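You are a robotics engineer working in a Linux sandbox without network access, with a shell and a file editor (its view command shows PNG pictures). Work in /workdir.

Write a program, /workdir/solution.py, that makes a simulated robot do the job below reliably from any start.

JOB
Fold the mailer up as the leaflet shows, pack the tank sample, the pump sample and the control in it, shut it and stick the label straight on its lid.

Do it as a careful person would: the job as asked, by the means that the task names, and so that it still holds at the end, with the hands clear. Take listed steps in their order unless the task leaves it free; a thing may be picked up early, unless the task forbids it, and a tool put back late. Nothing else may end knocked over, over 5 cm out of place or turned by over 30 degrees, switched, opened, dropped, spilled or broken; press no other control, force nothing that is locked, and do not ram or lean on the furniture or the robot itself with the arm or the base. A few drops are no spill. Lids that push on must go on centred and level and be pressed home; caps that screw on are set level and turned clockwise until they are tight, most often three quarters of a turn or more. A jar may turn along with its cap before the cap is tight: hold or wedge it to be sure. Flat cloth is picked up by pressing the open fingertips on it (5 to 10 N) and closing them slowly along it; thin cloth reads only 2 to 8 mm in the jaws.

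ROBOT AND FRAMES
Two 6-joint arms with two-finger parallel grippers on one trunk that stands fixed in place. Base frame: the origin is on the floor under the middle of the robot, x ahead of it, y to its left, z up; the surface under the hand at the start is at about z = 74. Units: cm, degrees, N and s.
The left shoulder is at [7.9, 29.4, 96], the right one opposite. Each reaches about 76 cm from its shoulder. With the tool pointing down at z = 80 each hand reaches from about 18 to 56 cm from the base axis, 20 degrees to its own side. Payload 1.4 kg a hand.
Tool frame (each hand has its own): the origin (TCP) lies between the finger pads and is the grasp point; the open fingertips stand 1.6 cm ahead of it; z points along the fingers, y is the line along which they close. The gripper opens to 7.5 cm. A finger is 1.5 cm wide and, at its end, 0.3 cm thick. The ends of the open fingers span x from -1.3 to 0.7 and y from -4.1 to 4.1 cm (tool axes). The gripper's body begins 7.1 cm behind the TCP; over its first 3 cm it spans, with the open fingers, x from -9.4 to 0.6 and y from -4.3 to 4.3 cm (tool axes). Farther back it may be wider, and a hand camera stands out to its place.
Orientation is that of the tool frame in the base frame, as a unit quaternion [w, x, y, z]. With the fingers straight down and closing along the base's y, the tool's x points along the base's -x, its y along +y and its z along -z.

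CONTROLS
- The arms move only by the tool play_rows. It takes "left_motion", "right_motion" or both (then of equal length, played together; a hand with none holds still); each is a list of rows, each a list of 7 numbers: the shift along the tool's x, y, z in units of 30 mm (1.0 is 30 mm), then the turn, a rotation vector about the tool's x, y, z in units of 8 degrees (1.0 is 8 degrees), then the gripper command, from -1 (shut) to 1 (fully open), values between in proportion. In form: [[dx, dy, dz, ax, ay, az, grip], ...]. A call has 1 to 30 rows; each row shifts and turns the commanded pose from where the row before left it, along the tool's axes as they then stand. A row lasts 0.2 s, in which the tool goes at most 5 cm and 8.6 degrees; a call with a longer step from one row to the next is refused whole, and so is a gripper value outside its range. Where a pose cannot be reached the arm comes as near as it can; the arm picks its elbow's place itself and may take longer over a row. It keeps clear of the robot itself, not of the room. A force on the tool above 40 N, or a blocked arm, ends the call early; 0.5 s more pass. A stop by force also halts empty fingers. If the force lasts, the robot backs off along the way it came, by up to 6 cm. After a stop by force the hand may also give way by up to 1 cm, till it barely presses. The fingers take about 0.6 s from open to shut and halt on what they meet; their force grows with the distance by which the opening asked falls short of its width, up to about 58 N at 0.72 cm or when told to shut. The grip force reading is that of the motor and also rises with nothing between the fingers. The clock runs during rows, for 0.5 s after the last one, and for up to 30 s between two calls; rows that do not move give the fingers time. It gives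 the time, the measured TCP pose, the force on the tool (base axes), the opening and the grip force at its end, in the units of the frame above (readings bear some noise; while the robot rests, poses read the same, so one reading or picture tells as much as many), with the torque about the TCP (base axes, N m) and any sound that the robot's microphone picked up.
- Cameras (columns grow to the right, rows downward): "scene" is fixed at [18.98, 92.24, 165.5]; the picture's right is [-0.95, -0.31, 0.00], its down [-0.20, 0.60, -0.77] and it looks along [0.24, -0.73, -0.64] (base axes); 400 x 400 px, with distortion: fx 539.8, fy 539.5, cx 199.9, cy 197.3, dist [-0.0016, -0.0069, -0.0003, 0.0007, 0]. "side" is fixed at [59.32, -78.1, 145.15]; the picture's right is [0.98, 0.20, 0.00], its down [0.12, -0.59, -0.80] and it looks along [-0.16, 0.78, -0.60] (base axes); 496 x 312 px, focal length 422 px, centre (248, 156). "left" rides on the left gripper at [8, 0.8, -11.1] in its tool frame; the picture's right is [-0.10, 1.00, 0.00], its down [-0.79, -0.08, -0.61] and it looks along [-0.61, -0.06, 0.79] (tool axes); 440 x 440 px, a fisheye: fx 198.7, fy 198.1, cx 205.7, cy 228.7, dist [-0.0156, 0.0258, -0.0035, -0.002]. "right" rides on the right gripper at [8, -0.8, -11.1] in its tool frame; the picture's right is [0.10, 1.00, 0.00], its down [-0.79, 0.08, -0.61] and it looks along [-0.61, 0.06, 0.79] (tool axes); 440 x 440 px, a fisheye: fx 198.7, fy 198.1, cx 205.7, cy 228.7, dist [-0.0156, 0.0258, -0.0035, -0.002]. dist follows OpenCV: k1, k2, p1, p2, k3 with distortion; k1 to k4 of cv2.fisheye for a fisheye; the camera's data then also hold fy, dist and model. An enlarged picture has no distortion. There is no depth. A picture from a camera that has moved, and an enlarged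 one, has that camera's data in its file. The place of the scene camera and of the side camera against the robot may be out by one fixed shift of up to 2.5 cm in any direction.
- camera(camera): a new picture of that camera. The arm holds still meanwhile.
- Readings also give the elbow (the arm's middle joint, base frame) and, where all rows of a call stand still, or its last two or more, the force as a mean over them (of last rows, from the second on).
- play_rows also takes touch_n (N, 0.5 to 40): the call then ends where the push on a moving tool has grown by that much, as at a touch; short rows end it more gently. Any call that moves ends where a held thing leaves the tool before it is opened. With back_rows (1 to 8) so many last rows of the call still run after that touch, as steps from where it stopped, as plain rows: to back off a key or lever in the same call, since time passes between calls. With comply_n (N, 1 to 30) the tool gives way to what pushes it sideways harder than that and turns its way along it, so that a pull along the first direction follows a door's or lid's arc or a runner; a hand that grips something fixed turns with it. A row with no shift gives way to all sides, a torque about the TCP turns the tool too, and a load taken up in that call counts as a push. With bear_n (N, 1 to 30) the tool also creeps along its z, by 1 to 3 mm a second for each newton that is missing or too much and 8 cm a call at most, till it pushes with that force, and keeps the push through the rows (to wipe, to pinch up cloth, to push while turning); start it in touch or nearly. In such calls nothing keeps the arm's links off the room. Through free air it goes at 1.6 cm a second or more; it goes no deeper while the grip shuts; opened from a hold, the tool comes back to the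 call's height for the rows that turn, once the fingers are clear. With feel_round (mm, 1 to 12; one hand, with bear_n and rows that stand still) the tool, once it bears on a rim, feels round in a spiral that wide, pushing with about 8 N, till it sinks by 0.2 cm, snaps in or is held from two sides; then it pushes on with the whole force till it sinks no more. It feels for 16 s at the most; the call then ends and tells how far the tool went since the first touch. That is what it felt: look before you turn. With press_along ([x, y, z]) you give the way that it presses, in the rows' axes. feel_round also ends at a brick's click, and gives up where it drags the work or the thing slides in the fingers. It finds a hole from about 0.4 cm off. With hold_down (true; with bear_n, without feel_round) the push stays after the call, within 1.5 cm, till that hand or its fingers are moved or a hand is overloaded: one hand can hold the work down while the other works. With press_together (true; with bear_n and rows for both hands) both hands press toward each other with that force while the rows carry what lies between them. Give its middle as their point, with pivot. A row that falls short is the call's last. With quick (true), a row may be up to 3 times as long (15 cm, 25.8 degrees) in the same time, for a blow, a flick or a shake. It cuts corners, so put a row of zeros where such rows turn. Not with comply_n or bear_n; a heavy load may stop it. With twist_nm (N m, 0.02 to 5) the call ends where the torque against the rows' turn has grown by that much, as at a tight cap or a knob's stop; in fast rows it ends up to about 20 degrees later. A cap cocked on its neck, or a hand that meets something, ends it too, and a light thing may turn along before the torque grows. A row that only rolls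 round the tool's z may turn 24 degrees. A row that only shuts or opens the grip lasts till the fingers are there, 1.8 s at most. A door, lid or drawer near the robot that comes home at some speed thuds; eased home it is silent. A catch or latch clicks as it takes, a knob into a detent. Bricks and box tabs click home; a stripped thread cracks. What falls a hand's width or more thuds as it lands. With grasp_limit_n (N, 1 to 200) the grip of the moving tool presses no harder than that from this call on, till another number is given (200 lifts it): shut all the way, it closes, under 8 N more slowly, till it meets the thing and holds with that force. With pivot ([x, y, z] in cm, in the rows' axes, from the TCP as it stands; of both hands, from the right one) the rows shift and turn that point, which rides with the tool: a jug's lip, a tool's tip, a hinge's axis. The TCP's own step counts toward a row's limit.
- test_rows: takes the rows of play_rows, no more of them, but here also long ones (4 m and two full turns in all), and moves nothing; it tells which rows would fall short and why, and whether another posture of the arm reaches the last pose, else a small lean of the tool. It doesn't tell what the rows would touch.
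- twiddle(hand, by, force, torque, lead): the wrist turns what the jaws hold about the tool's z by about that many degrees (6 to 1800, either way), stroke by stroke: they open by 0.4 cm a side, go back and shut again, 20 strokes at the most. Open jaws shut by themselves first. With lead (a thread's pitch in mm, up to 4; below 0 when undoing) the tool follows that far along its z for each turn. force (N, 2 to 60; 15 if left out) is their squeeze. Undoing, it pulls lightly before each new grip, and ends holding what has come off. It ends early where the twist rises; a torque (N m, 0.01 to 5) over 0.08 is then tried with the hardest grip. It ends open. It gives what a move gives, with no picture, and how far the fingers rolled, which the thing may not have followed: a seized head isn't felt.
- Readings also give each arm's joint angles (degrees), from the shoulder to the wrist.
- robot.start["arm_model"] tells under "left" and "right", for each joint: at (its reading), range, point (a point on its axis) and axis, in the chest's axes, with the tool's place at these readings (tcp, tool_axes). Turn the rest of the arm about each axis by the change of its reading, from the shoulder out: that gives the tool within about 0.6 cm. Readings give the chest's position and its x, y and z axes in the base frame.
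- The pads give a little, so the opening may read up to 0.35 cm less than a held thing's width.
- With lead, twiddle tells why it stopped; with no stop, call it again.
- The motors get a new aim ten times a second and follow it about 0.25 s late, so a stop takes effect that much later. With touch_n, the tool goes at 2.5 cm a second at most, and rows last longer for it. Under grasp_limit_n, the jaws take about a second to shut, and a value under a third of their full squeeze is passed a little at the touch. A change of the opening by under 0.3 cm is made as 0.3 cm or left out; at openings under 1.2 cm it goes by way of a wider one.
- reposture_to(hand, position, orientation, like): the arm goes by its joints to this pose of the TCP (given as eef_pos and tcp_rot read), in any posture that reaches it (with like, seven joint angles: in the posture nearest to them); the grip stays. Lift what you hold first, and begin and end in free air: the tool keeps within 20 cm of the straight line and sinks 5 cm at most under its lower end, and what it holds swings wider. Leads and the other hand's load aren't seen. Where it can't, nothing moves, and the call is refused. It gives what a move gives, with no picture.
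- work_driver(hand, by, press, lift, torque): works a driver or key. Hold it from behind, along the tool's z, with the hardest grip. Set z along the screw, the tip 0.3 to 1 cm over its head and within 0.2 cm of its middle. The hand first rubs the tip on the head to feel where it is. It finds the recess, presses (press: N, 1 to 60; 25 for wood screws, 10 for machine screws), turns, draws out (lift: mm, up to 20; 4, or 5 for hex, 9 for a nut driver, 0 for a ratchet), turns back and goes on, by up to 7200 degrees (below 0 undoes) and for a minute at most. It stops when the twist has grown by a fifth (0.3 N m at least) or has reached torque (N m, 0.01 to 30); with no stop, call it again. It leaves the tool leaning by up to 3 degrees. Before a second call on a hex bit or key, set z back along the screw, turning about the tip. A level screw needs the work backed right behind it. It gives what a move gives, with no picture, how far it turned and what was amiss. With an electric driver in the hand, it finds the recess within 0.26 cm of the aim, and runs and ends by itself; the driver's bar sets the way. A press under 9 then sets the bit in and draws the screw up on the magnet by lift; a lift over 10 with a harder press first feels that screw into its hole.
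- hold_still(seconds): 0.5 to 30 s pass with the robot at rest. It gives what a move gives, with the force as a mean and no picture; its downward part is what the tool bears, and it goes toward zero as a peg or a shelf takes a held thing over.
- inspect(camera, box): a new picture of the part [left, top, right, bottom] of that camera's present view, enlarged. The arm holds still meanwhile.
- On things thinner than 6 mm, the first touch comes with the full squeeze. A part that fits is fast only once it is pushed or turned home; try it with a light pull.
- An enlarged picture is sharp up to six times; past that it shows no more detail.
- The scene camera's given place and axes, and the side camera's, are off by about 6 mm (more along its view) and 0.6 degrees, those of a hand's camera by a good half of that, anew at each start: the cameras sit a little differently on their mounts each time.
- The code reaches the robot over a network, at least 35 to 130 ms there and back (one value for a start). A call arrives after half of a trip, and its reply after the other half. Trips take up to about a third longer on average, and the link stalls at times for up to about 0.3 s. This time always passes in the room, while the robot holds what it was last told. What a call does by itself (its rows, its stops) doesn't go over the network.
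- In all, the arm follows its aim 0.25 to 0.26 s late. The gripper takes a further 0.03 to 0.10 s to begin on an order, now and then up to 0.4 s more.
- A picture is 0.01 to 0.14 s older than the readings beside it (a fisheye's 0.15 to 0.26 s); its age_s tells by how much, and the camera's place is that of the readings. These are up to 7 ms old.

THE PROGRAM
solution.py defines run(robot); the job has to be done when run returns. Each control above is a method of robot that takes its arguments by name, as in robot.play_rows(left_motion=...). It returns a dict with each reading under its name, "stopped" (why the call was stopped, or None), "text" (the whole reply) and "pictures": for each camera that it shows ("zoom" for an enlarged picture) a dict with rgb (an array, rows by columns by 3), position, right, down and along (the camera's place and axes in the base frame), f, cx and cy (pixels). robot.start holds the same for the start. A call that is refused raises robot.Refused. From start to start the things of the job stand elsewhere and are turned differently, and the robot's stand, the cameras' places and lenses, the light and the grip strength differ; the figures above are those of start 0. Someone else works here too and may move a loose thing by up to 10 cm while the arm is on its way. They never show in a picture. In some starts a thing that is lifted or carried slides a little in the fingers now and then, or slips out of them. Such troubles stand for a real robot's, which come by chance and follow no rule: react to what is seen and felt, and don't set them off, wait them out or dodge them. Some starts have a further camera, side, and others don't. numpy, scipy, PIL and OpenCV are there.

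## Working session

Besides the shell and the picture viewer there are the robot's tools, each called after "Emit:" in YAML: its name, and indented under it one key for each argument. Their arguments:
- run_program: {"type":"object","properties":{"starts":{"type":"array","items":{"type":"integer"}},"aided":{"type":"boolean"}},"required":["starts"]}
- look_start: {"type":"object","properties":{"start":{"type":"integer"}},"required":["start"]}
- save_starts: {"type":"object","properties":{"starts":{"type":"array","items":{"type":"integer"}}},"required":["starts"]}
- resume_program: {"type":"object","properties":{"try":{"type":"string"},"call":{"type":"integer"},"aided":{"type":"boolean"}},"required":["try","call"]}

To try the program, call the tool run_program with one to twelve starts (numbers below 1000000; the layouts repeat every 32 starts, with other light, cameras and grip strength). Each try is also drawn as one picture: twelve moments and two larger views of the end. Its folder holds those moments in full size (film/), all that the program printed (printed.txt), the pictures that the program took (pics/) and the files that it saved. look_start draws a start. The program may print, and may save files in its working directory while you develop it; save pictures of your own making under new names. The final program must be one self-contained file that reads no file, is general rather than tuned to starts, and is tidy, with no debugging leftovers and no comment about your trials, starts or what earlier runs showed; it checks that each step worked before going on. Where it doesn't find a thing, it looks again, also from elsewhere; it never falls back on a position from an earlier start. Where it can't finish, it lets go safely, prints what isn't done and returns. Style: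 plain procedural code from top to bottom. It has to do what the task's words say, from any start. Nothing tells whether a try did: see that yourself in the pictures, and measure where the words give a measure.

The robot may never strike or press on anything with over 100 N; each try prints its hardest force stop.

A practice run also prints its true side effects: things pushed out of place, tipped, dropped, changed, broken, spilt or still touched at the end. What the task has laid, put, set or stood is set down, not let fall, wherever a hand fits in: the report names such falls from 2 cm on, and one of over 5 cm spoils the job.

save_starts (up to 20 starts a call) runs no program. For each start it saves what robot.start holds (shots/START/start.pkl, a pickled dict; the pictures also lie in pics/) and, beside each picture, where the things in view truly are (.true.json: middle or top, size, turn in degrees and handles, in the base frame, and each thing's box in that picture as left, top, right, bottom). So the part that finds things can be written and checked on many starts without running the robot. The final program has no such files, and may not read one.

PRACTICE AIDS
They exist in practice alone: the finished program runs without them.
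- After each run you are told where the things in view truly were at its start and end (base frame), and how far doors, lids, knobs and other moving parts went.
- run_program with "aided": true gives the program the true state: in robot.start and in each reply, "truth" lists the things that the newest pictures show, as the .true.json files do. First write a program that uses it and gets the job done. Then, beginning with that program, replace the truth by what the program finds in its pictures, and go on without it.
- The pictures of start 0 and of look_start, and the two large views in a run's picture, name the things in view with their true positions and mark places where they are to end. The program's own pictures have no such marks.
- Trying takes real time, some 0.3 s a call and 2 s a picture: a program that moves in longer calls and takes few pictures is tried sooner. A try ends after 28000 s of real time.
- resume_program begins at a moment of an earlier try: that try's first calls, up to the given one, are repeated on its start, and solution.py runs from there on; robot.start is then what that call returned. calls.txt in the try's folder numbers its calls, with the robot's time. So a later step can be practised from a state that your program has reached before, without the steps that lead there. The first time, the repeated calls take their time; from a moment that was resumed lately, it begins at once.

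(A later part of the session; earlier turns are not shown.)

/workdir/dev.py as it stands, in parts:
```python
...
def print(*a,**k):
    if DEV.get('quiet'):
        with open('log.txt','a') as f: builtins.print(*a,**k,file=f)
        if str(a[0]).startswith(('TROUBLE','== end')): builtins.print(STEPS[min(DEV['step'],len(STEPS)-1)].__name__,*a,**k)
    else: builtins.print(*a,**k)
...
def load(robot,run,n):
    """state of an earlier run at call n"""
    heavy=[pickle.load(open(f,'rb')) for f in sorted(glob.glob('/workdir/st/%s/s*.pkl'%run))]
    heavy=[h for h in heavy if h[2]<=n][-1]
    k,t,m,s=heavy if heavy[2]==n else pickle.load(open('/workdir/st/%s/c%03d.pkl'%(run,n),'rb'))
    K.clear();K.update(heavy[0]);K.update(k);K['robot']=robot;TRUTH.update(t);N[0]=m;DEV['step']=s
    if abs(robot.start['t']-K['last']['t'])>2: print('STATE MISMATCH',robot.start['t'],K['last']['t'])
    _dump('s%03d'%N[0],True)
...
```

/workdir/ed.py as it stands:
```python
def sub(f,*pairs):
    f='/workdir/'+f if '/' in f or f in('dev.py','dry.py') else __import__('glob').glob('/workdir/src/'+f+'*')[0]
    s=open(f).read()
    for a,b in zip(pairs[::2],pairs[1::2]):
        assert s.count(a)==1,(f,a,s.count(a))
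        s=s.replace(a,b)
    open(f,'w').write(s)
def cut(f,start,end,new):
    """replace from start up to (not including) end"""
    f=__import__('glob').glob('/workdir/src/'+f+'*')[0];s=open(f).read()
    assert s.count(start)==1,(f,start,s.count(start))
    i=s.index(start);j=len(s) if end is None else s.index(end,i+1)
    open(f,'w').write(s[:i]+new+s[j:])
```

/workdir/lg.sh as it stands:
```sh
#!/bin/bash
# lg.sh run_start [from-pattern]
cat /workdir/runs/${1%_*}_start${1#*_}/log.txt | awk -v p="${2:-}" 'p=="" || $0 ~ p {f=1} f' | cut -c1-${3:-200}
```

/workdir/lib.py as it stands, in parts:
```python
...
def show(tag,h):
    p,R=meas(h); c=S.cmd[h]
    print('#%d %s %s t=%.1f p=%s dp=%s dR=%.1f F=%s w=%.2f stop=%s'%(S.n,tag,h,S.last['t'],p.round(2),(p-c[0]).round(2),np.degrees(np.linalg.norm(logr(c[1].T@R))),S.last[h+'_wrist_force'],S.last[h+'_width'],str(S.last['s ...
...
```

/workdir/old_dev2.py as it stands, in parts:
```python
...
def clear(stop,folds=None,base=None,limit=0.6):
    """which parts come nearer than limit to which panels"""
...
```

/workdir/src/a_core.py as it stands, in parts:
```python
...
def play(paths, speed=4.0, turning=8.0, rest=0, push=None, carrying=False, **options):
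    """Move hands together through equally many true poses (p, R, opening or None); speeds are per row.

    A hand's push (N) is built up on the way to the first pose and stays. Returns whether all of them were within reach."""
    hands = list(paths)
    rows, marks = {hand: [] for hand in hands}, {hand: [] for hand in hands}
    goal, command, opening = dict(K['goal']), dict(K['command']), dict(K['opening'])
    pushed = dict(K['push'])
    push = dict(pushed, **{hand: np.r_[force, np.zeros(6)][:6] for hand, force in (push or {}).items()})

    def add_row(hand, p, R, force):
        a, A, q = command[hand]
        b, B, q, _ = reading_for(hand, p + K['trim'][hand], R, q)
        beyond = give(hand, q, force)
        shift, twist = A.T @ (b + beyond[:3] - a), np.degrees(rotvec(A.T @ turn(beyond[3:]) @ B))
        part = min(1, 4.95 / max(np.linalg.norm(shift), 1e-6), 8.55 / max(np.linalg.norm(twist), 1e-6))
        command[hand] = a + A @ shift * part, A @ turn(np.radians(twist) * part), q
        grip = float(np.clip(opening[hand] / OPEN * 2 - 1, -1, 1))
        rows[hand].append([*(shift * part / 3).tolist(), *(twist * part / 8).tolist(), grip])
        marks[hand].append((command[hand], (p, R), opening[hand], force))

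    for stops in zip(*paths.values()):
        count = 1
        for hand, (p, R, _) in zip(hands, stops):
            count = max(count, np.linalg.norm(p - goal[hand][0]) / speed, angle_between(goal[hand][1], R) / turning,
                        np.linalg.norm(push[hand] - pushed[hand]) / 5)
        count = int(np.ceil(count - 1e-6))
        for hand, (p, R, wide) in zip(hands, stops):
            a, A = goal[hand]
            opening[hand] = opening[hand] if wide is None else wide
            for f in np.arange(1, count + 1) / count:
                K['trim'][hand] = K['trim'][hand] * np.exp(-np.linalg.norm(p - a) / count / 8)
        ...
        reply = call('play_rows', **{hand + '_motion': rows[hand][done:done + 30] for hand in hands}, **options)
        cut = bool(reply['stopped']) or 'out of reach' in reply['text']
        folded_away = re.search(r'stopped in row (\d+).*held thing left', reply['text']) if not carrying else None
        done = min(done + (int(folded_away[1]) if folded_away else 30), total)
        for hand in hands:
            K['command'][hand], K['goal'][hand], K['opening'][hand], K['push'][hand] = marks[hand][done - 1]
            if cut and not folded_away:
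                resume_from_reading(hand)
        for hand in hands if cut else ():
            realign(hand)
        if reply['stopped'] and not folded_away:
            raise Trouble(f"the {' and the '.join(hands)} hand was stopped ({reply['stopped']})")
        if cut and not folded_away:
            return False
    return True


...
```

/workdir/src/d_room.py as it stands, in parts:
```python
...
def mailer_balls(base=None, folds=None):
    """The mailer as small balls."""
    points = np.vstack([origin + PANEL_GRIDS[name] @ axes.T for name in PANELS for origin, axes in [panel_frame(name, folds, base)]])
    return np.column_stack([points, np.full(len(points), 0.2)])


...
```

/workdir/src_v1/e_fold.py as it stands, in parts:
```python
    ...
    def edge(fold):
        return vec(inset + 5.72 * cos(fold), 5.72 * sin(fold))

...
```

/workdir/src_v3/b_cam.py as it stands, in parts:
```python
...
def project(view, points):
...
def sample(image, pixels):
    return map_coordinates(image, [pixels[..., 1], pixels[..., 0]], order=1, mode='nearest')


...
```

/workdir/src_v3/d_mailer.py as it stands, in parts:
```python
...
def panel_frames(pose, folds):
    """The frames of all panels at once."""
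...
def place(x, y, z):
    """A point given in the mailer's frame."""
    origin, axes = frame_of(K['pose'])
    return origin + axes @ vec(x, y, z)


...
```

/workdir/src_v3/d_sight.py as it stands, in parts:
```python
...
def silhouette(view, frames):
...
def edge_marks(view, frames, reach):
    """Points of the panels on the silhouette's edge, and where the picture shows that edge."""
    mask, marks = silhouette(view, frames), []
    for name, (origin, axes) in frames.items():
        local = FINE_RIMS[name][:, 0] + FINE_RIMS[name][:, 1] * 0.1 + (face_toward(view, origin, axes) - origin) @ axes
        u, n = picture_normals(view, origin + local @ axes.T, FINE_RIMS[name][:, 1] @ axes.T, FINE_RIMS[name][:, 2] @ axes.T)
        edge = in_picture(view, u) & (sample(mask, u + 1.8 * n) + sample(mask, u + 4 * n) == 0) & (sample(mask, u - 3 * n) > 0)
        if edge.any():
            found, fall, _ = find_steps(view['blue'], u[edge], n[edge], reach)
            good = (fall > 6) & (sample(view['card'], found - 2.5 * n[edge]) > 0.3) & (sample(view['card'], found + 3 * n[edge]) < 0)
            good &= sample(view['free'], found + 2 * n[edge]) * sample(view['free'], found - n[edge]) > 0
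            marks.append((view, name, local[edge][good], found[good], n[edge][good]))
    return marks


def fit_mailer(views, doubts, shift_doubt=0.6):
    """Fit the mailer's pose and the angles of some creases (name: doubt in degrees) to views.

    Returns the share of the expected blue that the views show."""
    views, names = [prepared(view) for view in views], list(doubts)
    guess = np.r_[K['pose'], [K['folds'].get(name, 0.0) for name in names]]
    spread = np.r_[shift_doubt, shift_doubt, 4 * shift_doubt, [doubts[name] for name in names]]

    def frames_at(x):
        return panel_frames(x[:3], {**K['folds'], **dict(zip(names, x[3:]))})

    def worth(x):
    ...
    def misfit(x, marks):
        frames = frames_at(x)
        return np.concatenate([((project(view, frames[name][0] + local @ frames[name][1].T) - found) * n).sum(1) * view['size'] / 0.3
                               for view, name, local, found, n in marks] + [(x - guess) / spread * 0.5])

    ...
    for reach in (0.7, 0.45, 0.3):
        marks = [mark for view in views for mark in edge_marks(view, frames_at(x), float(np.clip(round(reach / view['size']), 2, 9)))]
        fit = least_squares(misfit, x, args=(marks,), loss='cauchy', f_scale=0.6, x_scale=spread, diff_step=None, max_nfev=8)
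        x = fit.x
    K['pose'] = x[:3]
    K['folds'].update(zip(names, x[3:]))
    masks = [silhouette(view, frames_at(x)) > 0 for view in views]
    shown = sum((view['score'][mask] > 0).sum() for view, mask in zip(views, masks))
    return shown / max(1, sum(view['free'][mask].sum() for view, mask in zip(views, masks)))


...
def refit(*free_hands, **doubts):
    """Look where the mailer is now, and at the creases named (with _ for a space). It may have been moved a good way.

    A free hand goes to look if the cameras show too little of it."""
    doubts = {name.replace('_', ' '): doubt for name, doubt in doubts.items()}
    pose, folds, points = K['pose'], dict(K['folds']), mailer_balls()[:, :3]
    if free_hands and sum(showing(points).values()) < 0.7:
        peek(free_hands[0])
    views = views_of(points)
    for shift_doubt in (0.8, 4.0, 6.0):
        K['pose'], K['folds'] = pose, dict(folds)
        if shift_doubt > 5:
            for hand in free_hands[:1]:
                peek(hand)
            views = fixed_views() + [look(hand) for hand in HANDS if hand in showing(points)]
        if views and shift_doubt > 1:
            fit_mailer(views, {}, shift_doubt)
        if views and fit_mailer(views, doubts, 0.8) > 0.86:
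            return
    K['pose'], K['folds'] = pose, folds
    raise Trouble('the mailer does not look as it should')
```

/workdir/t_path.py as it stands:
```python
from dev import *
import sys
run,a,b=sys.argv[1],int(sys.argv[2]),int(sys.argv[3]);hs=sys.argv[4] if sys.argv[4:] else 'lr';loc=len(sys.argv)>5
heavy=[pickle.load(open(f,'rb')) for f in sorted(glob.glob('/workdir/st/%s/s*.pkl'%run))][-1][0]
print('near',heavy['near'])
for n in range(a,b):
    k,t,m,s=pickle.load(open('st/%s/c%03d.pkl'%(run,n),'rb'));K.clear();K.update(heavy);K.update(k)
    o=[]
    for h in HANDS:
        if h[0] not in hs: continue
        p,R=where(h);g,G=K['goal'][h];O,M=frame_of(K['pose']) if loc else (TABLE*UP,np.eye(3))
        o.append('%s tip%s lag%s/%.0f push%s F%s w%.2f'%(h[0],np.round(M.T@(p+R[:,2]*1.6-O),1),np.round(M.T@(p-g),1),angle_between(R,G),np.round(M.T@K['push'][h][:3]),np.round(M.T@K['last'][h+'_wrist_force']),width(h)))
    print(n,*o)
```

```bash
cd /workdir && for r in 0 2 12; do echo "--- $r"; ./lg.sh 111_$r '== 2' 150 | grep -v 'sample \[\|control \['; done; python3 t_path.py 111_29 161 168 r loc;  python3 t_path.py 111_29 121 127 r loc
```

```text
--- 0
== 2 lift_front_wall call 41 t=62 wall=111
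   #45 [38.9 -0.7 -102] err [-0.1 0 0]  ~fr=0(-0)
   #52 [38.9 -0.7 -102] err [0 0 -0.1] 
   #65 [36.9 -0.2 -96] err [0 0 -0.5]  ~fr=0(-0)
   #77 [36.9 -0.3 -96] err [0.1 0 -0.4]  fr=7(7)
   #88 [37.4 -0.4 -96] err [0 0.1 -0.2]  fr=18(18)
   #99 [38.1 -0.5 -96] err [0 0 -0.2]  fr=26(27)
   #110 [39.3 -0.5 -97] err [0.1 0 0.1]  fr=66(67)
== 3 raise_back_wall call 110 t=143 wall=257
   #125 [39.3 -0.5 -97] err [0 0 0.1]  fr=66(67) bk=-0(0)
   #141 [40.3 -2.4 -90] err [0 0 -0.6]  ~fr=65(66) bk=89 lid=-0(1) ~Rtop=12
== 4 stand_front_wall call 141 t=202 wall=403
   #147 [40.4 2.2 -80] err [0 -0.1 0.1] 
   #162 [40.8 2 -77] err [0.1 0 -0.6]  fr=83(83)
== 5 fold_right_ears call 162 t=227 wall=474
   #179 [40.8 2.4 -79] err [0.1 0.1 0.5]  ~RbkE=77 Rtop=1
   #188 [40.8 2.3 -79] err [0 0.3 0.3]  RfrE=84
== 6 fold_right_side call 188 t=272 wall=634
   ! 199 stopped in row 4 (right hand): the held thing left the tool; the commanded pose is now the measured one
TROUBLE 208 the right side wall did not click home
   #209 [41.3 3 -78] err [-0.5 -0.4 -0.7]  bk=86 RfrE=89 RbkE=89 Router=90 Rtop=77 Rinner=102
    fail l lag=[0.4 0.7 -0.3]/1.3 w=0.23 push=[0 0 -10 0 0 0] r lag=[0.1 0 -0.1]/0.4 w=3.00 push=[0 0 0 0 0 0]
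--- 2
== 2 lift_front_wall call 41 t=70 wall=127
   #45 [37.7 -2.3 -110] err [0 0 0.2]  ~fr=0(-0)
   #52 [37.7 -2.3 -110] err [0 0 0.1] 
   #65 [35.8 -1.3 -97] err [0 -0.1 0.2]  ~fr=0(-0)
   #76 [35.9 -1.4 -97] err [0 0.1 0.1]  fr=7(6)
   #86 [36.7 -1.5 -97] err [0 0 0.2]  fr=19(18)
   #96 [37.7 -1.6 -97] err [0 0 -0.3]  fr=26(26)
   #106 [39.5 -1.8 -98] err [0 -0.1 -0.1]  fr=32(32)
   #116 [40.8 -1.8 -99] err [0 -0.1 0.2]  fr=66(66)
== 3 raise_back_wall call 116 t=166 wall=307
   #130 [40.8 -1.8 -99] err [0 -0.1 0.2]  fr=66(66) bk=0(0)
   #146 [40.5 -2 -91] err [0.1 0 0.3]  ~fr=65(66) bk=88 lid=-0(1) ~Rtop=11
== 4 stand_front_wall call 146 t=229 wall=464
   #152 [40.5 4.5 -89] err [0.2 -0.1 0] 
   #169 [40.8 4.3 -88] err [0.1 -0.1 0.4]  fr=87(78) LfrE=-11 RfrE=-11
   #185 [40.8 4.3 -88] err [0.1 0 0.1]  fr=91(79) LfrE=-23 RfrE=-23
   #200 [40.8 4.3 -88] err [0.1 -0.1 0]  fr=91(76)
TROUBLE 200 the front wall does not stay up
   #201 [40.8 4.3 -88] err [0.1 -0.1 0] 
    fail l lag=[-0.2 -0.2 -0.5]/1.7 w=0.22 push=[0 0 -10 0 0 0] r lag=[0.2 0 -0.2]/0.2 w=0.00 push=[0 0 0 0 0 0]
--- 12
== 2 lift_front_wall call 41 t=60 wall=108
   #45 [43.2 3.9 -119] err [0 -0.1 0.1]  fr=0(-2)
   #52 [43.2 3.9 -119] err [0 0 0.1] 
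   #66 [37.1 -0.1 -101] err [0 0 0]  ~fr=0(-2)
   #78 [37.2 -0.1 -101] err [0 0.1 0.1]  fr=6(4)
   #89 [37.2 -0.1 -101] err [0 0.1 0]  fr=11(8)
   #100 [38 -0.2 -101] err [0 0.1 -0.2]  fr=21(19)
   #111 [38.7 -0.3 -101] err [0 0.1 -0.2]  fr=29(27)
   #122 [40.2 -0.4 -102] err [-0.1 0.1 0.5]  fr=55(55)
== 3 raise_back_wall call 122 t=154 wall=291
   #137 [40.2 -0.4 -102] err [-0.1 0.1 0.5]  fr=55(55) bk=0(0)
   #153 [41.6 -2.2 -91] err [0 0.1 -0.2]  fr=54(55) bk=90 lid=-0(3) ~Rtop=12 ~Rinner=9
== 4 stand_front_wall call 153 t=213 wall=450
   #159 [41 -0.1 -85] err [0 0 0.4] 
   #175 [41.4 -0.3 -83] err [0.3 0.2 -0.3]  fr=83(83)
== 5 fold_right_ears call 175 t=240 wall=527
   #193 [41.5 0.2 -83] err [0.3 0 0.3]  bk=87 RbkE=78 Rtop=1 Rinner=1
   #202 [42.7 0.3 -81] err [0.1 0.1 0.3]  ~fr=104 LbkE=-3 RfrE=8
== 6 fold_right_side call 202 t=292 wall=710
   ! 217 F [12 30]
TROUBLE 220 the right side wall did not click home
   #221 [42.2 0.6 -82] err [0.6 -0.2 1.3]  fr=74 RfrE=5 Rtop=150 Rinner=15
    fail l lag=[-0.1 0.3 -0.6]/1.3 w=0.23 push=[0 0 -10 0 0 0] r lag=[0.3 0.3 0.1]/0.4 w=3.02 push=[0 0 0 0 0 0]
near 27.784042572488506
161 r tip[3.2 -7 1.5] lag[-0.3 -0.1 -0.1]/1 push[0 0 0] F[4 -3 1] w7.46
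162 r tip[3.4 -6.9 0.9] lag[-0.1 0 0]/0 push[0 0 0] F[-2 0 0] w7.46
163 r tip[3.5 -7.6 -0.1] lag[0 -0.6 -0.3]/2 push[0 0 -16] F[1 -4 18] w7.42
164 r tip[3.4 -6.7 -0.2] lag[-0.1 -0.2 -0.3]/1 push[0 0 -16] F[-3 0 16] w5.41
165 r tip[3.2 -4.7 0.3] lag[-0.3 0.7 -1.6]/3 push[0 0 -21] F[15 -22 15] w1.16
166 r tip[2.7 -4.2 0.8] lag[0 0 0]/0 push[0 0 0] F[5 -6 2] w1.19
167 r tip[2.5 -3.8 1] lag[-0.2 0.4 0.2]/1 push[0 0 0] F[-5 7 -1] w1.06
near 27.784042572488506
121 r tip[3.6 -7.9 -0.1] lag[0.1 -0.7 -0.2]/2 push[0 0 -16] F[-1 -2 18] w7.46
122 r tip[3.6 -7.6 -0.1] lag[0.1 -0.6 -0.3]/1 push[0 0 -16] F[-3 0 16] w6.53
123 r tip[3.6 -6.9 1.5] lag[0.1 -0.8 -0.6]/2 push[0 0 -21] F[11 -17 21] w5.18
124 r tip[3.4 -5.7 2] lag[0 -0.2 0.2]/0 push[0 0 -3] F[4 -8 3] w5.02
125 r tip[3.6 -7.2 8.8] lag[0.1 0 -0.4]/1 push[0 0 0] F[-2 1 -1] w7.49
126 r tip[3.6 -7.2 8.8] lag[0.1 0 -0.4]/1 push[0 0 0] F[-2 1 -1] w7.49
```

```bash
cd /workdir && python3 t_path.py 111_12 193 200 lr loc; echo;  python3 t_path.py 111_0 179 186 lr loc; echo; python3 t_path.py 111_0 193 208 lr loc; ls views | grep '111_12_\(19\|20\)' | tr '\n' ' '; ls runs/111_start12/film | tr '\n' ' '
```

```text
near 26.464900680654942
193 l tip[-7.6 5 4.8] lag[-0.3 0 -0.5]/2 push[0 0 -10] F[-3 0 10] w0.23 r tip[15.8 0.3 7] lag[-0.1 0.2 -0.2]/0 push[0 0 0] F[-1 2 -1] w0.00
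194 l tip[-7.6 5 4.8] lag[-0.3 0 -0.5]/2 push[0 0 -10] F[-1 -1 10] w0.23 r tip[14 -9.4 5.8] lag[0 0.3 0.3]/0 push[0 0 0] F[0 0 4] w0.00
195 l tip[-7.6 5 4.8] lag[-0.3 0 -0.5]/2 push[0 0 -10] F[-2 0 10] w0.23 r tip[11.1 -8.3 1.7] lag[0 0 0.1]/0 push[0 0 0] F[3 -2 3] w0.00
196 l tip[-7.6 5 4.8] lag[-0.3 0 -0.5]/2 push[0 0 -10] F[-1 0 10] w0.23 r tip[11.2 -4.1 1.5] lag[0.2 -1 -0.4]/2 push[-1 0 0] F[2 -3 0] w0.00
197 l tip[-7.7 5.5 4.8] lag[-0.4 0.5 -0.5]/1 push[0 0 -10] F[-2 0 10] w0.24 r tip[9.5 -6.1 1.6] lag[0.9 -1.4 -0.3]/4 push[-2 0 0] F[5 -3 2] w4.66
198 l tip[-7.7 5.5 4.8] lag[-0.4 0.5 -0.5]/1 push[0 0 -10] F[-2 0 10] w0.23 r tip[6.2 -5 2] lag[0.1 -0.9 0.1]/2 push[-1 0 0] F[1 -3 1] w2.18
199 l tip[-7.7 5.6 4.7] lag[-0.4 0.6 -0.5]/1 push[0 0 -10] F[-2 0 10] w0.25 r tip[8.1 -5.6 1.9] lag[-0.4 -0.9 -0.1]/3 push[0 0 0] F[0 -1 -1] w4.70

near 25.442110211436336
179 l tip[-7.8 5.4 4.7] lag[-0.3 0.1 -0.5]/2 push[0 0 -10] F[-4 0 10] w0.23 r tip[15.7 0.3 6.9] lag[-0.3 -0.2 -0.4]/1 push[0 0 0] F[0 0 -1] w0.00
180 l tip[-7.8 5.4 4.7] lag[-0.3 0.1 -0.5]/2 push[0 0 -10] F[-1 0 8] w0.23 r tip[11.3 -8.4 1.6] lag[0.1 -0.1 0]/0 push[0 0 0] F[-2 2 3] w0.00
181 l tip[-7.8 5.4 4.7] lag[-0.3 0 -0.5]/2 push[0 0 -10] F[-2 1 9] w0.23 r tip[11.1 -3.9 1.4] lag[0.1 -0.8 -0.4]/2 push[-1 0 0] F[1 -2 3] w0.00
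182 l tip[-7.8 5.4 4.7] lag[-0.3 0 -0.5]/2 push[0 0 -10] F[-2 0 9] w0.23 r tip[8.2 -4.6 2.2] lag[-0.3 0.1 0.2]/1 push[-2 0 0] F[1 -1 0] w4.72
183 l tip[-7.8 5.4 4.7] lag[-0.3 0.1 -0.5]/2 push[0 0 -10] F[-2 1 9] w0.23 r tip[6.2 -4.7 1.9] lag[0.1 -0.6 -0.1]/1 push[-2 0 0] F[3 -2 0] w2.22
184 l tip[-7.7 5.4 4.7] lag[-0.2 0.1 -0.5]/2 push[0 0 -10] F[-1 0 8] w0.23 r tip[8.7 -4.9 1.5] lag[0.1 -0.3 -0.4]/1 push[0 0 0] F[0 3 -1] w4.72
185 l tip[-7.7 5.4 4.7] lag[-0.2 0.1 -0.5]/2 push[0 0 -10] F[-3 1 8] w0.23 r tip[15.9 -5 7.4] lag[0 -0.4 -0.5]/1 push[0 0 0] F[0 0 0] w4.72

near 25.442110211436336
193 l tip[-8.2 5.6 4.7] lag[-0.6 0.1 -0.6]/1 push[0 0 -10] F[-2 -1 7] w0.23 r tip[14.6 0.1 7.6] lag[0.4 0.1 -0.2]/1 push[0 0 0] F[1 1 0] w4.99
194 l tip[-8.2 5.5 4.7] lag[-0.5 0.1 -0.6]/1 push[0 0 -10] F[-2 0 6] w0.23 r tip[9.9 -0.2 8.6] lag[-0.3 -0.2 0]/1 push[-2 0 0] F[2 2 -1] w4.99
195 l tip[-8.2 5.6 4.7] lag[-0.5 0.1 -0.6]/1 push[0 0 -10] F[-2 1 6] w0.23 r tip[7.4 -0.5 6.5] lag[0.1 -0.5 -0.7]/1 push[-3 0 -3] F[3 2 1] w5.42
196 l tip[-8.2 5.6 4.7] lag[-0.6 0.1 -0.6]/1 push[0 0 -10] F[-2 0 7] w0.23 r tip[6.7 -0.3 4.2] lag[0.5 -0.3 -0.6]/1 push[0 0 -4] F[3 -1 4] w5.42
197 l tip[-8.2 5.6 4.7] lag[-0.6 0.1 -0.6]/1 push[0 0 -10] F[-3 1 7] w0.23 r tip[7.1 -1.3 1.4] lag[0.2 -1.2 -1.7]/3 push[0 0 -6] F[0 0 2] w4.56
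198 l tip[-8.1 5.6 4.7] lag[-0.5 0.1 -0.6]/1 push[0 0 -10] F[-2 1 8] w0.23 r tip[7.6 -1.3 1.1] lag[0 -1.2 -1.2]/3 push[0 0 -5] F[0 -2 1] w2.57
199 l tip[-8 5.6 5] lag[-0.4 0.2 -0.3]/1 push[0 0 -10] F[0 1 0] w0.23 r tip[8 -1.2 1.2] lag[-0.1 -1.2 -0.9]/4 push[0 0 -3] F[0 1 0] w1.64
200 l tip[-8 5.7 5] lag[-0.4 0.2 -0.3]/1 push[0 0 -10] F[-1 1 0] w0.23 r tip[8.2 -1.1 1.2] lag[0 -1.1 -0.9]/2 push[0 0 -3] F[1 -2 0] w1.48
201 l tip[-8.4 6 5] lag[-0.8 0.6 -0.3]/2 push[0 0 -10] F[-3 1 0] w0.23 r tip[8 -0.6 1.2] lag[-0.4 -0.6 -0.8]/5 push[0 0 -3] F[5 -2 2] w1.25
202 l tip[-8.4 6 5] lag[-0.8 0.5 -0.3]/2 push[0 0 -10] F[-3 1 0] w0.23 r tip[8 -0.6 1.2] lag[-0.3 -0.6 -0.8]/5 push[0 0 -3] F[4 -2 2] w1.29
203 l tip[-8.4 6 4.9] lag[-0.8 0.5 -0.3]/1 push[0 0 -10] F[-2 0 -1] w0.23 r tip[8 -0.8 0.9] lag[-0.4 -0.8 -1.1]/4 push[0 0 -12] F[4 -2 11] w1.40
204 l tip[-8.4 6 4.9] lag[-0.8 0.5 -0.4]/2 push[0 0 -10] F[-2 1 0] w0.23 r tip[8 -0.9 0.5] lag[-0.4 -0.8 -1.5]/4 push[0 0 -18] F[5 -4 19] w1.56
205 l tip[-8.4 6 4.9] lag[-0.8 0.5 -0.4]/2 push[0 0 -10] F[-3 1 -1] w0.23 r tip[8.1 -1.1 0] lag[-0.4 -1 -2]/5 push[0 0 -24] F[4 -7 27] w1.60
206 l tip[-8.2 5.9 5.1] lag[-0.6 0.5 -0.2]/2 push[0 0 -10] F[-2 1 0] w0.23 r tip[8.4 -0.6 1.4] lag[-0.1 -0.6 -0.7]/3 push[0 0 0] F[-2 5 -5] w1.48
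207 l tip[-8.2 5.9 5] lag[-0.6 0.5 -0.3]/1 push[0 0 -10] F[-1 0 0] w0.23 r tip[8.5 -0.5 1.6] lag[0 -0.5 -0.4]/1 push[0 0 0] F[-1 2 -1] w3.00
111_12_191_scene.pkl 111_12_192_side.pkl 111_12_193_right.pkl 111_12_201_side.pkl 111_12_202_right.pkl 00_0s.png 01_19s.png 02_46s.png 03_60s.png 04_83s.png 05_99s.png 06_126s.png 07_147s.png 08_188s.png 09_223s.png 10_280s.png 11_327s.png 
```

```bash
cd /workdir && cat > showv.py <<'EOF'
# showv.py cols size files...: views with the believed mailer drawn, cropped round it
from dev import *
import sys
out=[];cols,size=int(sys.argv[1]),int(sys.argv[2])
for f in sys.argv[3:]:
    d=pickle.load(open(f if '/' in f else glob.glob('views/%s*.pkl'%f)[0],'rb'));v=d['view'];K.update(pose=d['pose'],folds=d['folds'])
    u=project(v,mailer_balls()[:,:3]);h,w=v['rgb'].shape[:2]
    if os.environ.get('AT'):
        a=[float(x) for x in os.environ['AT'].split(',')];u=project(v,place(*a[:3])+np.vstack([np.eye(3),-np.eye(3)])*a[3])
    lo=np.clip(u.min(0)-8,0,[w,h]);hi=np.clip(u.max(0)+8,0,[w,h]);c=(lo+hi)/2;r=max((hi-lo).max()/2,20);s=size/2/r
    im=cv2.warpAffine(v['rgb'][:,:,::-1],np.array([[s,0,size/2-s*c[0]],[0,s,size/2-s*c[1]]]),(size,size),flags=cv2.INTER_CUBIC)
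    im=np.uint8(255*(im/255.)**0.65)
    if not os.environ.get('RAW'):
        for n,(o,A) in panel_frames(K['pose'],K['folds']).items():
            cv2.polylines(im,[np.int32(((project(v,o+COARSE_RIMS[n]@A.T)-c)*s+size/2).clip(-3000,3000))],True,(0,255,255),1,cv2.LINE_AA)
    cv2.putText(im,f[-16:],(3,12),0,0.4,(255,255,255));out.append(im)
while len(out)%cols: out.append(out[0]*0)
cv2.imwrite('v/a.png',np.vstack([np.hstack(out[i:i+cols]) for i in range(0,len(out),cols)]))
EOF
RAW=1 AT=9,-3,3,9 python3 showv.py 4 330 111_12_192 111_12_193 111_12_201 111_12_202
```

```text
(no output)
```

View /workdir/v/a.png

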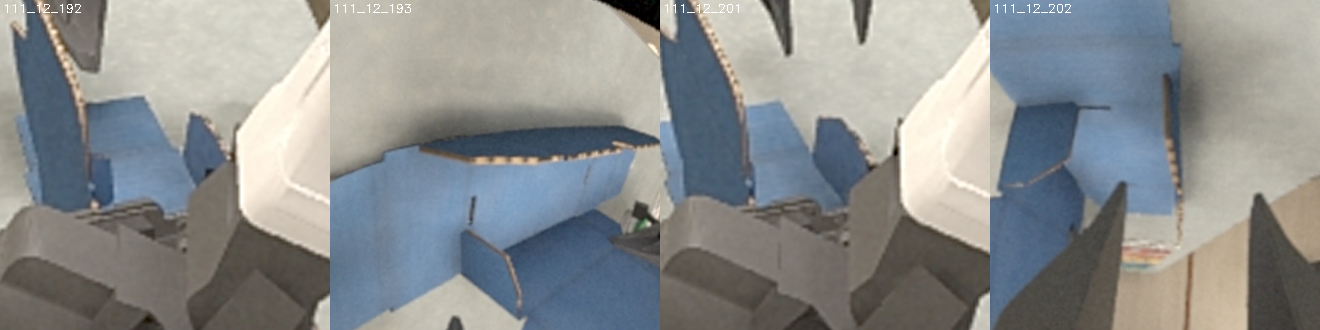

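```bash
cd /workdir && python3 t_path.py 111_12 160 172 r loc; echo; python3 t_path.py 111_2 153 165 r loc; echo; python3 t_path.py 111_12 177 189 r loc; ls /workdir/*.md /workdir/*.txt 2>/dev/null
```

```text
near 26.464900680654942
160 r tip[2 -9.5 2.2] lag[0 0 0.1]/0 push[0 0 0] F[4 -4 3] w0.00
161 r tip[2.1 -8.4 3.1] lag[0.1 -0.2 -0.5]/1 push[0 0 -1] F[0 0 -1] w0.00
162 r tip[2.2 -6.9 4.4] lag[0.2 -0.2 0]/1 push[2 0 3] F[1 -3 -1] w0.00
163 r tip[2.3 -5.7 4.8] lag[0.3 -0.4 0]/1 push[1 2 0] F[2 -4 0] w0.00
164 r tip[2.3 -4.9 3.9] lag[0.3 -0.9 -0.6]/2 push[0 2 -3] F[5 -7 2] w0.00
165 r tip[2.3 -3.7 3.6] lag[0.3 -0.8 -0.5]/2 push[-1 3 -4] F[4 -10 2] w0.00
166 r tip[2.1 -2.4 2.9] lag[0.1 -0.6 -0.2]/1 push[-1 3 -5] F[3 -4 6] w0.00
167 r tip[2.1 -1.8 2.4] lag[0.1 -0.7 0.3]/1 push[-1 3 -6] F[5 -11 7] w0.00
168 r tip[2.1 -1.7 2.3] lag[0.1 -0.6 0.2]/2 push[-2 6 -10] F[1 -4 11] w0.00
169 r tip[2.1 -1.6 2.2] lag[0.1 -0.5 0.1]/2 push[-2 7 -13] F[6 -12 12] w0.00
170 r tip[2.1 -1.5 2.2] lag[0.1 -0.4 0]/2 push[-2 7 -13] F[3 -9 9] w0.00
171 r tip[2 -7.1 4.2] lag[0 0.1 -0.1]/0 push[0 0 0] F[-2 4 -1] w0.00

near 22.576232110458204
153 r tip[2.1 -8.8 3.1] lag[0.1 -0.1 0.1]/0 push[0 0 0] F[3 -2 2] w0.00
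154 r tip[2.1 -7.6 3.8] lag[0.1 -0.3 -0.4]/0 push[0 0 -1] F[1 -1 0] w0.00
155 r tip[2.2 -6.4 4.5] lag[0.2 -0.6 -0.1]/1 push[0 1 1] F[4 -3 0] w0.00
156 r tip[2.3 -5.2 4.4] lag[0.3 -0.6 -0.3]/1 push[-1 3 -2] F[3 -3 1] w0.00
157 r tip[2.3 -4.3 3.8] lag[0.3 -0.9 -0.5]/2 push[-2 4 -4] F[3 -4 2] w0.00
158 r tip[2.2 -3.3 3.2] lag[0.2 -1 -0.5]/2 push[-3 5 -5] F[0 -4 4] w0.00
159 r tip[2.2 -2.6 2.6] lag[0.2 -1.2 -0.1]/2 push[-3 5 -7] F[4 -6 6] w0.00
160 r tip[2.2 -2.4 2.4] lag[0.2 -1.3 0.2]/3 push[-4 7 -10] F[5 -9 11] w0.00
161 r tip[2.2 -2.2 2.2] lag[0.2 -1.1 0.1]/2 push[-6 11 -14] F[2 -8 13] w0.00
162 r tip[2.2 -2.1 2.1] lag[0.2 -1 0]/2 push[-7 14 -18] F[5 -11 14] w0.00
163 r tip[2.2 -2 2.1] lag[0.2 -0.9 -0.1]/3 push[-7 15 -18] F[3 -10 16] w0.00
164 r tip[2.2 -1.9 1.9] lag[0.2 -0.7 -0.2]/2 push[-7 15 -18] F[3 -10 14] w0.00

near 26.464900680654942
177 r tip[11 8.5 2.8] lag[-0.1 0.2 0.5]/0 push[0 0 0] F[-1 -9 2] w0.00
178 r tip[11.8 6.7 1.7] lag[-0.1 -0.2 -0.7]/1 push[0 0 -2] F[0 -1 0] w0.00
179 r tip[12.1 5.4 2.3] lag[-0.1 0.1 -0.1]/1 push[1 -1 1] F[1 6 -2] w0.00
180 r tip[11.9 4.4 2.5] lag[-0.1 0.2 0.1]/1 push[1 -2 2] F[0 9 -4] w0.00
181 r tip[11.6 3.5 2.6] lag[0.1 0.4 0.1]/1 push[0 -3 2] F[2 5 -2] w0.00
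182 r tip[10.6 2.4 2.6] lag[0.1 0.2 0.1]/1 push[-1 -3 1] F[2 8 -4] w0.00
183 r tip[9 1.7 2.6] lag[-0.4 0 0]/1 push[-3 -3 2] F[1 3 -1] w0.00
184 r tip[7.8 1.2 2.5] lag[-0.4 -0.3 0]/1 push[-2 -3 2] F[2 0 0] w0.00
185 r tip[7.5 2.1 2.3] lag[0.5 0.2 -0.2]/1 push[-2 -3 2] F[4 1 0] w0.00
186 r tip[6.8 2.9 2.4] lag[0.6 0.4 -0.1]/2 push[-4 -2 2] F[9 -4 3] w0.00
187 r tip[6.5 3.5 2.5] lag[0.9 0.5 0]/2 push[-6 -2 1] F[10 -4 1] w0.00
188 r tip[6.5 3.6 2.5] lag[0.8 0.6 0]/2 push[-6 -2 1] F[8 -2 -1] w0.00
/workdir/d1.txt
/workdir/d2.txt
```

```bash
cd /workdir && python3 t_path.py 110_29 198 209 r loc; echo; python3 t_path.py 110_29 263 275 l loc; ./lg.sh 110_29 '== 6' 150 | head -22
```

```text
near 27.856935120298914
198 r tip[14.6 0.4 8.2] lag[0.4 0.4 0.3]/1 push[0 0 0] F[1 1 1] w5.02
199 r tip[10 -0.2 8.7] lag[-0.2 -0.2 0.1]/1 push[-2 0 0] F[2 2 0] w5.02
200 r tip[7.4 -0.4 6.6] lag[0.2 -0.4 -0.5]/1 push[-3 0 -3] F[3 0 2] w5.41
201 r tip[6.9 -0.3 4] lag[0.7 -0.3 -0.7]/2 push[0 0 -4] F[1 -1 3] w5.45
202 r tip[7.4 -1.1 1.4] lag[0.5 -1 -1.7]/3 push[0 0 -6] F[1 0 2] w4.49
203 r tip[7.7 -1.1 1.3] lag[0.1 -1.1 -1]/3 push[0 0 -5] F[0 -2 2] w2.61
204 r tip[8.4 -0.8 1.4] lag[0 -0.7 -0.6]/5 push[0 0 -3] F[5 -2 3] w1.29
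205 r tip[8.4 -0.8 1.4] lag[0 -0.8 -0.6]/5 push[0 0 -3] F[5 -2 1] w1.32
206 r tip[8.5 -0.7 1.5] lag[0.1 -0.6 -0.5]/4 push[0 0 0] F[2 -2 -1] w1.39
207 r tip[8.8 -0.2 1.9] lag[0.3 -0.1 -0.2]/1 push[0 0 0] F[0 1 0] w3.00
208 r tip[6.9 -4.2 8.8] lag[-0.1 0.1 0.2]/0 push[0 0 0] F[-3 4 -1] w3.00

near 27.856935120298914
263 l tip[-14.6 0.2 7.7] lag[-0.4 0.2 -0.1]/1 push[0 0 0] F[0 0 0] w4.98
264 l tip[-9.9 -0.3 8.8] lag[0.3 -0.3 0.2]/1 push[2 0 0] F[-1 -3 1] w4.98
265 l tip[-7.4 -0.4 6.6] lag[-0.1 -0.4 -0.5]/1 push[3 0 -3] F[-3 -2 2] w5.38
266 l tip[-6.8 0 4.5] lag[-0.6 0 -0.2]/1 push[0 0 -4] F[-3 0 5] w5.38
267 l tip[-7.2 -0.7 1.9] lag[-0.3 -0.6 -1.2]/1 push[0 0 -6] F[1 3 -2] w4.55
268 l tip[-7.5 -0.7 1.7] lag[0.1 -0.7 -0.6]/2 push[0 0 -5] F[-2 -1 3] w2.54
269 l tip[-8.3 -0.6 2] lag[0 -0.6 0]/9 push[0 0 -3] F[-2 -2 3] w0.99
270 l tip[-8.2 -0.6 1.9] lag[0 -0.6 -0.1]/9 push[0 0 -3] F[-1 -1 3] w0.96
271 l tip[-8.2 -0.6 1.4] lag[0.1 -0.6 -0.6]/9 push[0 0 -12] F[-3 -3 12] w0.99
272 l tip[-8.3 -0.4 1.6] lag[0 -0.3 -0.4]/9 push[0 0 0] F[5 5 -4] w0.96
273 l tip[-8.4 -0.3 1.6] lag[-0.1 -0.3 -0.4]/8 push[0 0 0] F[1 1 -1] w2.97
274 l tip[-7.9 -4.4 8.8] lag[-1 0 0.2]/8 push[0 0 0] F[0 0 -2] w2.97
== 6 fold_right_side call 193 t=287 wall=602
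   ! 204 heard: click
== 7 fold_left_ears call 208 t=315 wall=677
   #211 [41.3 6.4 -79] err [0.1 0 0.2] tilt 2 bk=88(87) RfrE=89 ~RbkE=89 Router=90 Rtop=80 Rinner=99
   #228 [40.7 -1.7 -89] err [0 -0.1 0.2] tilt 2
   #245 [40.9 -1.7 -89] err [0.1 0.1 -0.1]  LbkE=81
   #258 [41.7 -2.5 -90] err [-0.1 -0.1 -0.3]  fr=90 LfrE=88
== 8 fold_left_side call 258 t=384 wall=909
   ! 271 heard: click
== 9 pack_jars call 274 t=414 wall=1003
   #285 [40.7 0 -89] err [0.2 0 -0.1]  lid=-3 ~LbkE=89 ~Louter=90 Ltop=80 ~Linner=100
   #291 tank sample [57.4 24.16] err [0.16 -0.2]
   #299 [41.2 0.1 -87] err [0 -0.1 -0.3]  bk=89(88)
   #307 tank sample [40.29 -3.7] err [0.05 -0.36]
   squeeze left 1.2
   #309 pump sample [46.45 33.38] err [0.41 -0.38]
   #317 [41.2 0.1 -87] err [0 0 -0.3]  bk=89(89)
   #325 pump sample None 
   #329 pump sample None 
   #333 pump sample None 
TROUBLE 333 the pump sample is not in view
   #334 [41.2 0.1 -87] err [0 0 -0.3] 
```

```bash
cd /workdir && cat > e2.py <<'EOF'
from ed import *
sub('a_','''    A hand's push (N) is built up on the way to the first pose and stays. Returns whether all of them were within reach."""''',
'''    A hand's push (N), one for all poses or one for each, is built up on the way and stays. Returns whether all poses were reached."""''',
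'''    push = dict(pushed, **{hand: np.r_[force, np.zeros(6)][:6] for hand, force in (push or {}).items()})
''','''    pushes = {hand: (push or {}).get(hand, pushed[hand]) for hand in hands}
''','''    for stops in zip(*paths.values()):
        count = 1
''','''    for k, stops in enumerate(zip(*paths.values())):
        count, push = 1, {hand: np.r_[force[k] if isinstance(force, list) else force, np.zeros(6)][:6] for hand, force in pushes.items()}
''','''        for hand in hands if cut else ():
''','''        for hand in HANDS if reply['stopped'] else hands if cut else ():
''')
sub('d_sight','''    """Points of the panels on the silhouette's edge, and where the picture shows that edge."""
    mask, marks = silhouette(view, frames), []''','''    """Points of the panels on the silhouette's edge, where the picture shows that edge, and at how many it could have."""
    mask, marks = silhouette(view, frames), []''',
'''            good &= sample(view['free'], found + 2 * n[edge]) * sample(view['free'], found - n[edge]) > 0
            marks.append((view, name, local[edge][good], found[good], n[edge][good]))''','''            free = sample(view['free'], found + 2 * n[edge]) * sample(view['free'], found - n[edge]) > 0
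            marks.append((view, name, local[edge][good & free], found[good & free], n[edge][good & free], free.sum()))''',
"for view, name, local, found, n in marks]","for view, name, local, found, n, _ in marks]",
'''    Returns the share of the expected blue that the views show."""''','''    Returns whether they show the blue and the edges that are then to be expected."""''',
'''    return shown / max(1, sum(view['free'][mask].sum() for view, mask in zip(views, masks)))''',
'''    blue = shown / max(1, sum(view['free'][mask].sum() for view, mask in zip(views, masks)))
    edges = (np.abs(fit.fun[:-len(x)]) < 1).sum() / max(40, sum(mark[-1] for mark in marks))
    K['quality'] = blue, edges, sum(mark[-1] for mark in marks)
    return blue > 0.86 and edges > 0.4''',
"if views and fit_mailer(views, doubts, 0.8) > 0.86:","if views and fit_mailer(views, doubts, 0.8):")
EOF
python3 e2.py && cat > t_q.py <<'EOF'
from dev import *
import sys,re
for run in sys.argv[1:]:
    heavy=[pickle.load(open(f,'rb')) for f in sorted(glob.glob('/workdir/st/%s/s*.pkl'%run))][-1][0]
    out=[]
    for l in open('runs/%s_start%s/log.txt'%tuple(run.split('_'))):
        m=re.match(r'   #(\d+) \[.*err \[(.*?)\]',l)
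        if not m: continue
        n=int(m[1]);fs=[]
        for k in range(n,n-4,-1):
            g=glob.glob('views/%s_%03d_*'%(run,k))
            if not g: break
            fs+=g
        ds=[pickle.load(open(f,'rb')) for f in fs]
        if not ds or not os.path.exists('st/%s/c%03d.pkl'%(run,n)): continue
        K.clear();K.update(heavy);K.update(pickle.load(open('st/%s/c%03d.pkl'%(run,n),'rb'))[0]);K.update(pose=K['pose'].copy(),folds=dict(K['folds']))
        fit_mailer([d['view'] for d in ds],{},0.8);q=K['quality']
        out.append('%d:%d/%d/%d%s'%(n,100*q[0],100*q[1],q[2],'!' if abs(float(m[2].split()[2]))>5 else ''))
    print(run,*out)
EOF
export OMP_NUM_THREADS=1; (python3 t_q.py 111_14 111_0 111_2 > d1.txt 2>&1 & python3 t_q.py 110_29 111_12 > d2.txt 2>&1; wait; cat d1.txt d2.txt | cut -c1-700)
```

```text
111_14 44:97/97/1113 81:98/97/818 108:89/26/805! 114:88/20/702! 118:88/18/759! 125:90/21/798! 129:90/21/801! 136:89/20/678! 140:88/20/739! 147:90/20/788! 151:90/19/803! 159:90/19/812! 163:90/20/817! 171:90/19/809! 186:88/15/905! 193:87/25/929! 197:87/25/932! 205:86/24/829! 209:86/22/833! 216:86/24/775!
111_0 45:95/97/1010 52:97/96/882 65:97/97/994 77:97/95/957 88:97/96/943 99:97/95/935 110:96/91/935 125:96/92/939 141:93/87/506 147:93/76/576 162:93/85/510 179:92/80/525 188:91/75/405
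111_2 45:96/96/829 52:98/95/737 65:97/97/928 76:97/96/746 86:97/97/755 96:97/97/748 106:97/97/744 116:96/86/774 130:97/85/789 146:96/95/379 152:95/83/369 169:95/89/570 185:95/87/568 200:95/85/591
110_29 67:97/94/826 78:96/94/973 89:96/96/997 100:96/96/978 111:96/96/963 122:96/94/998 126:96/94/995 142:93/91/559 148:89/82/589 165:93/87/652 183:92/92/657 193:89/90/529 211:91/92/500 228:89/86/640 245:88/86/611 258:87/85/669 285:87/76/586 299:93/97/398 317:90/96/408
111_12 45:94/97/993 52:97/94/886 66:97/97/1002 78:97/96/999 89:97/96/1000 100:97/96/995 111:97/97/975 122:97/97/1022 137:97/97/1028 153:95/89/426 159:95/78/466 175:94/86/642 193:92/78/549 202:91/77/360
```

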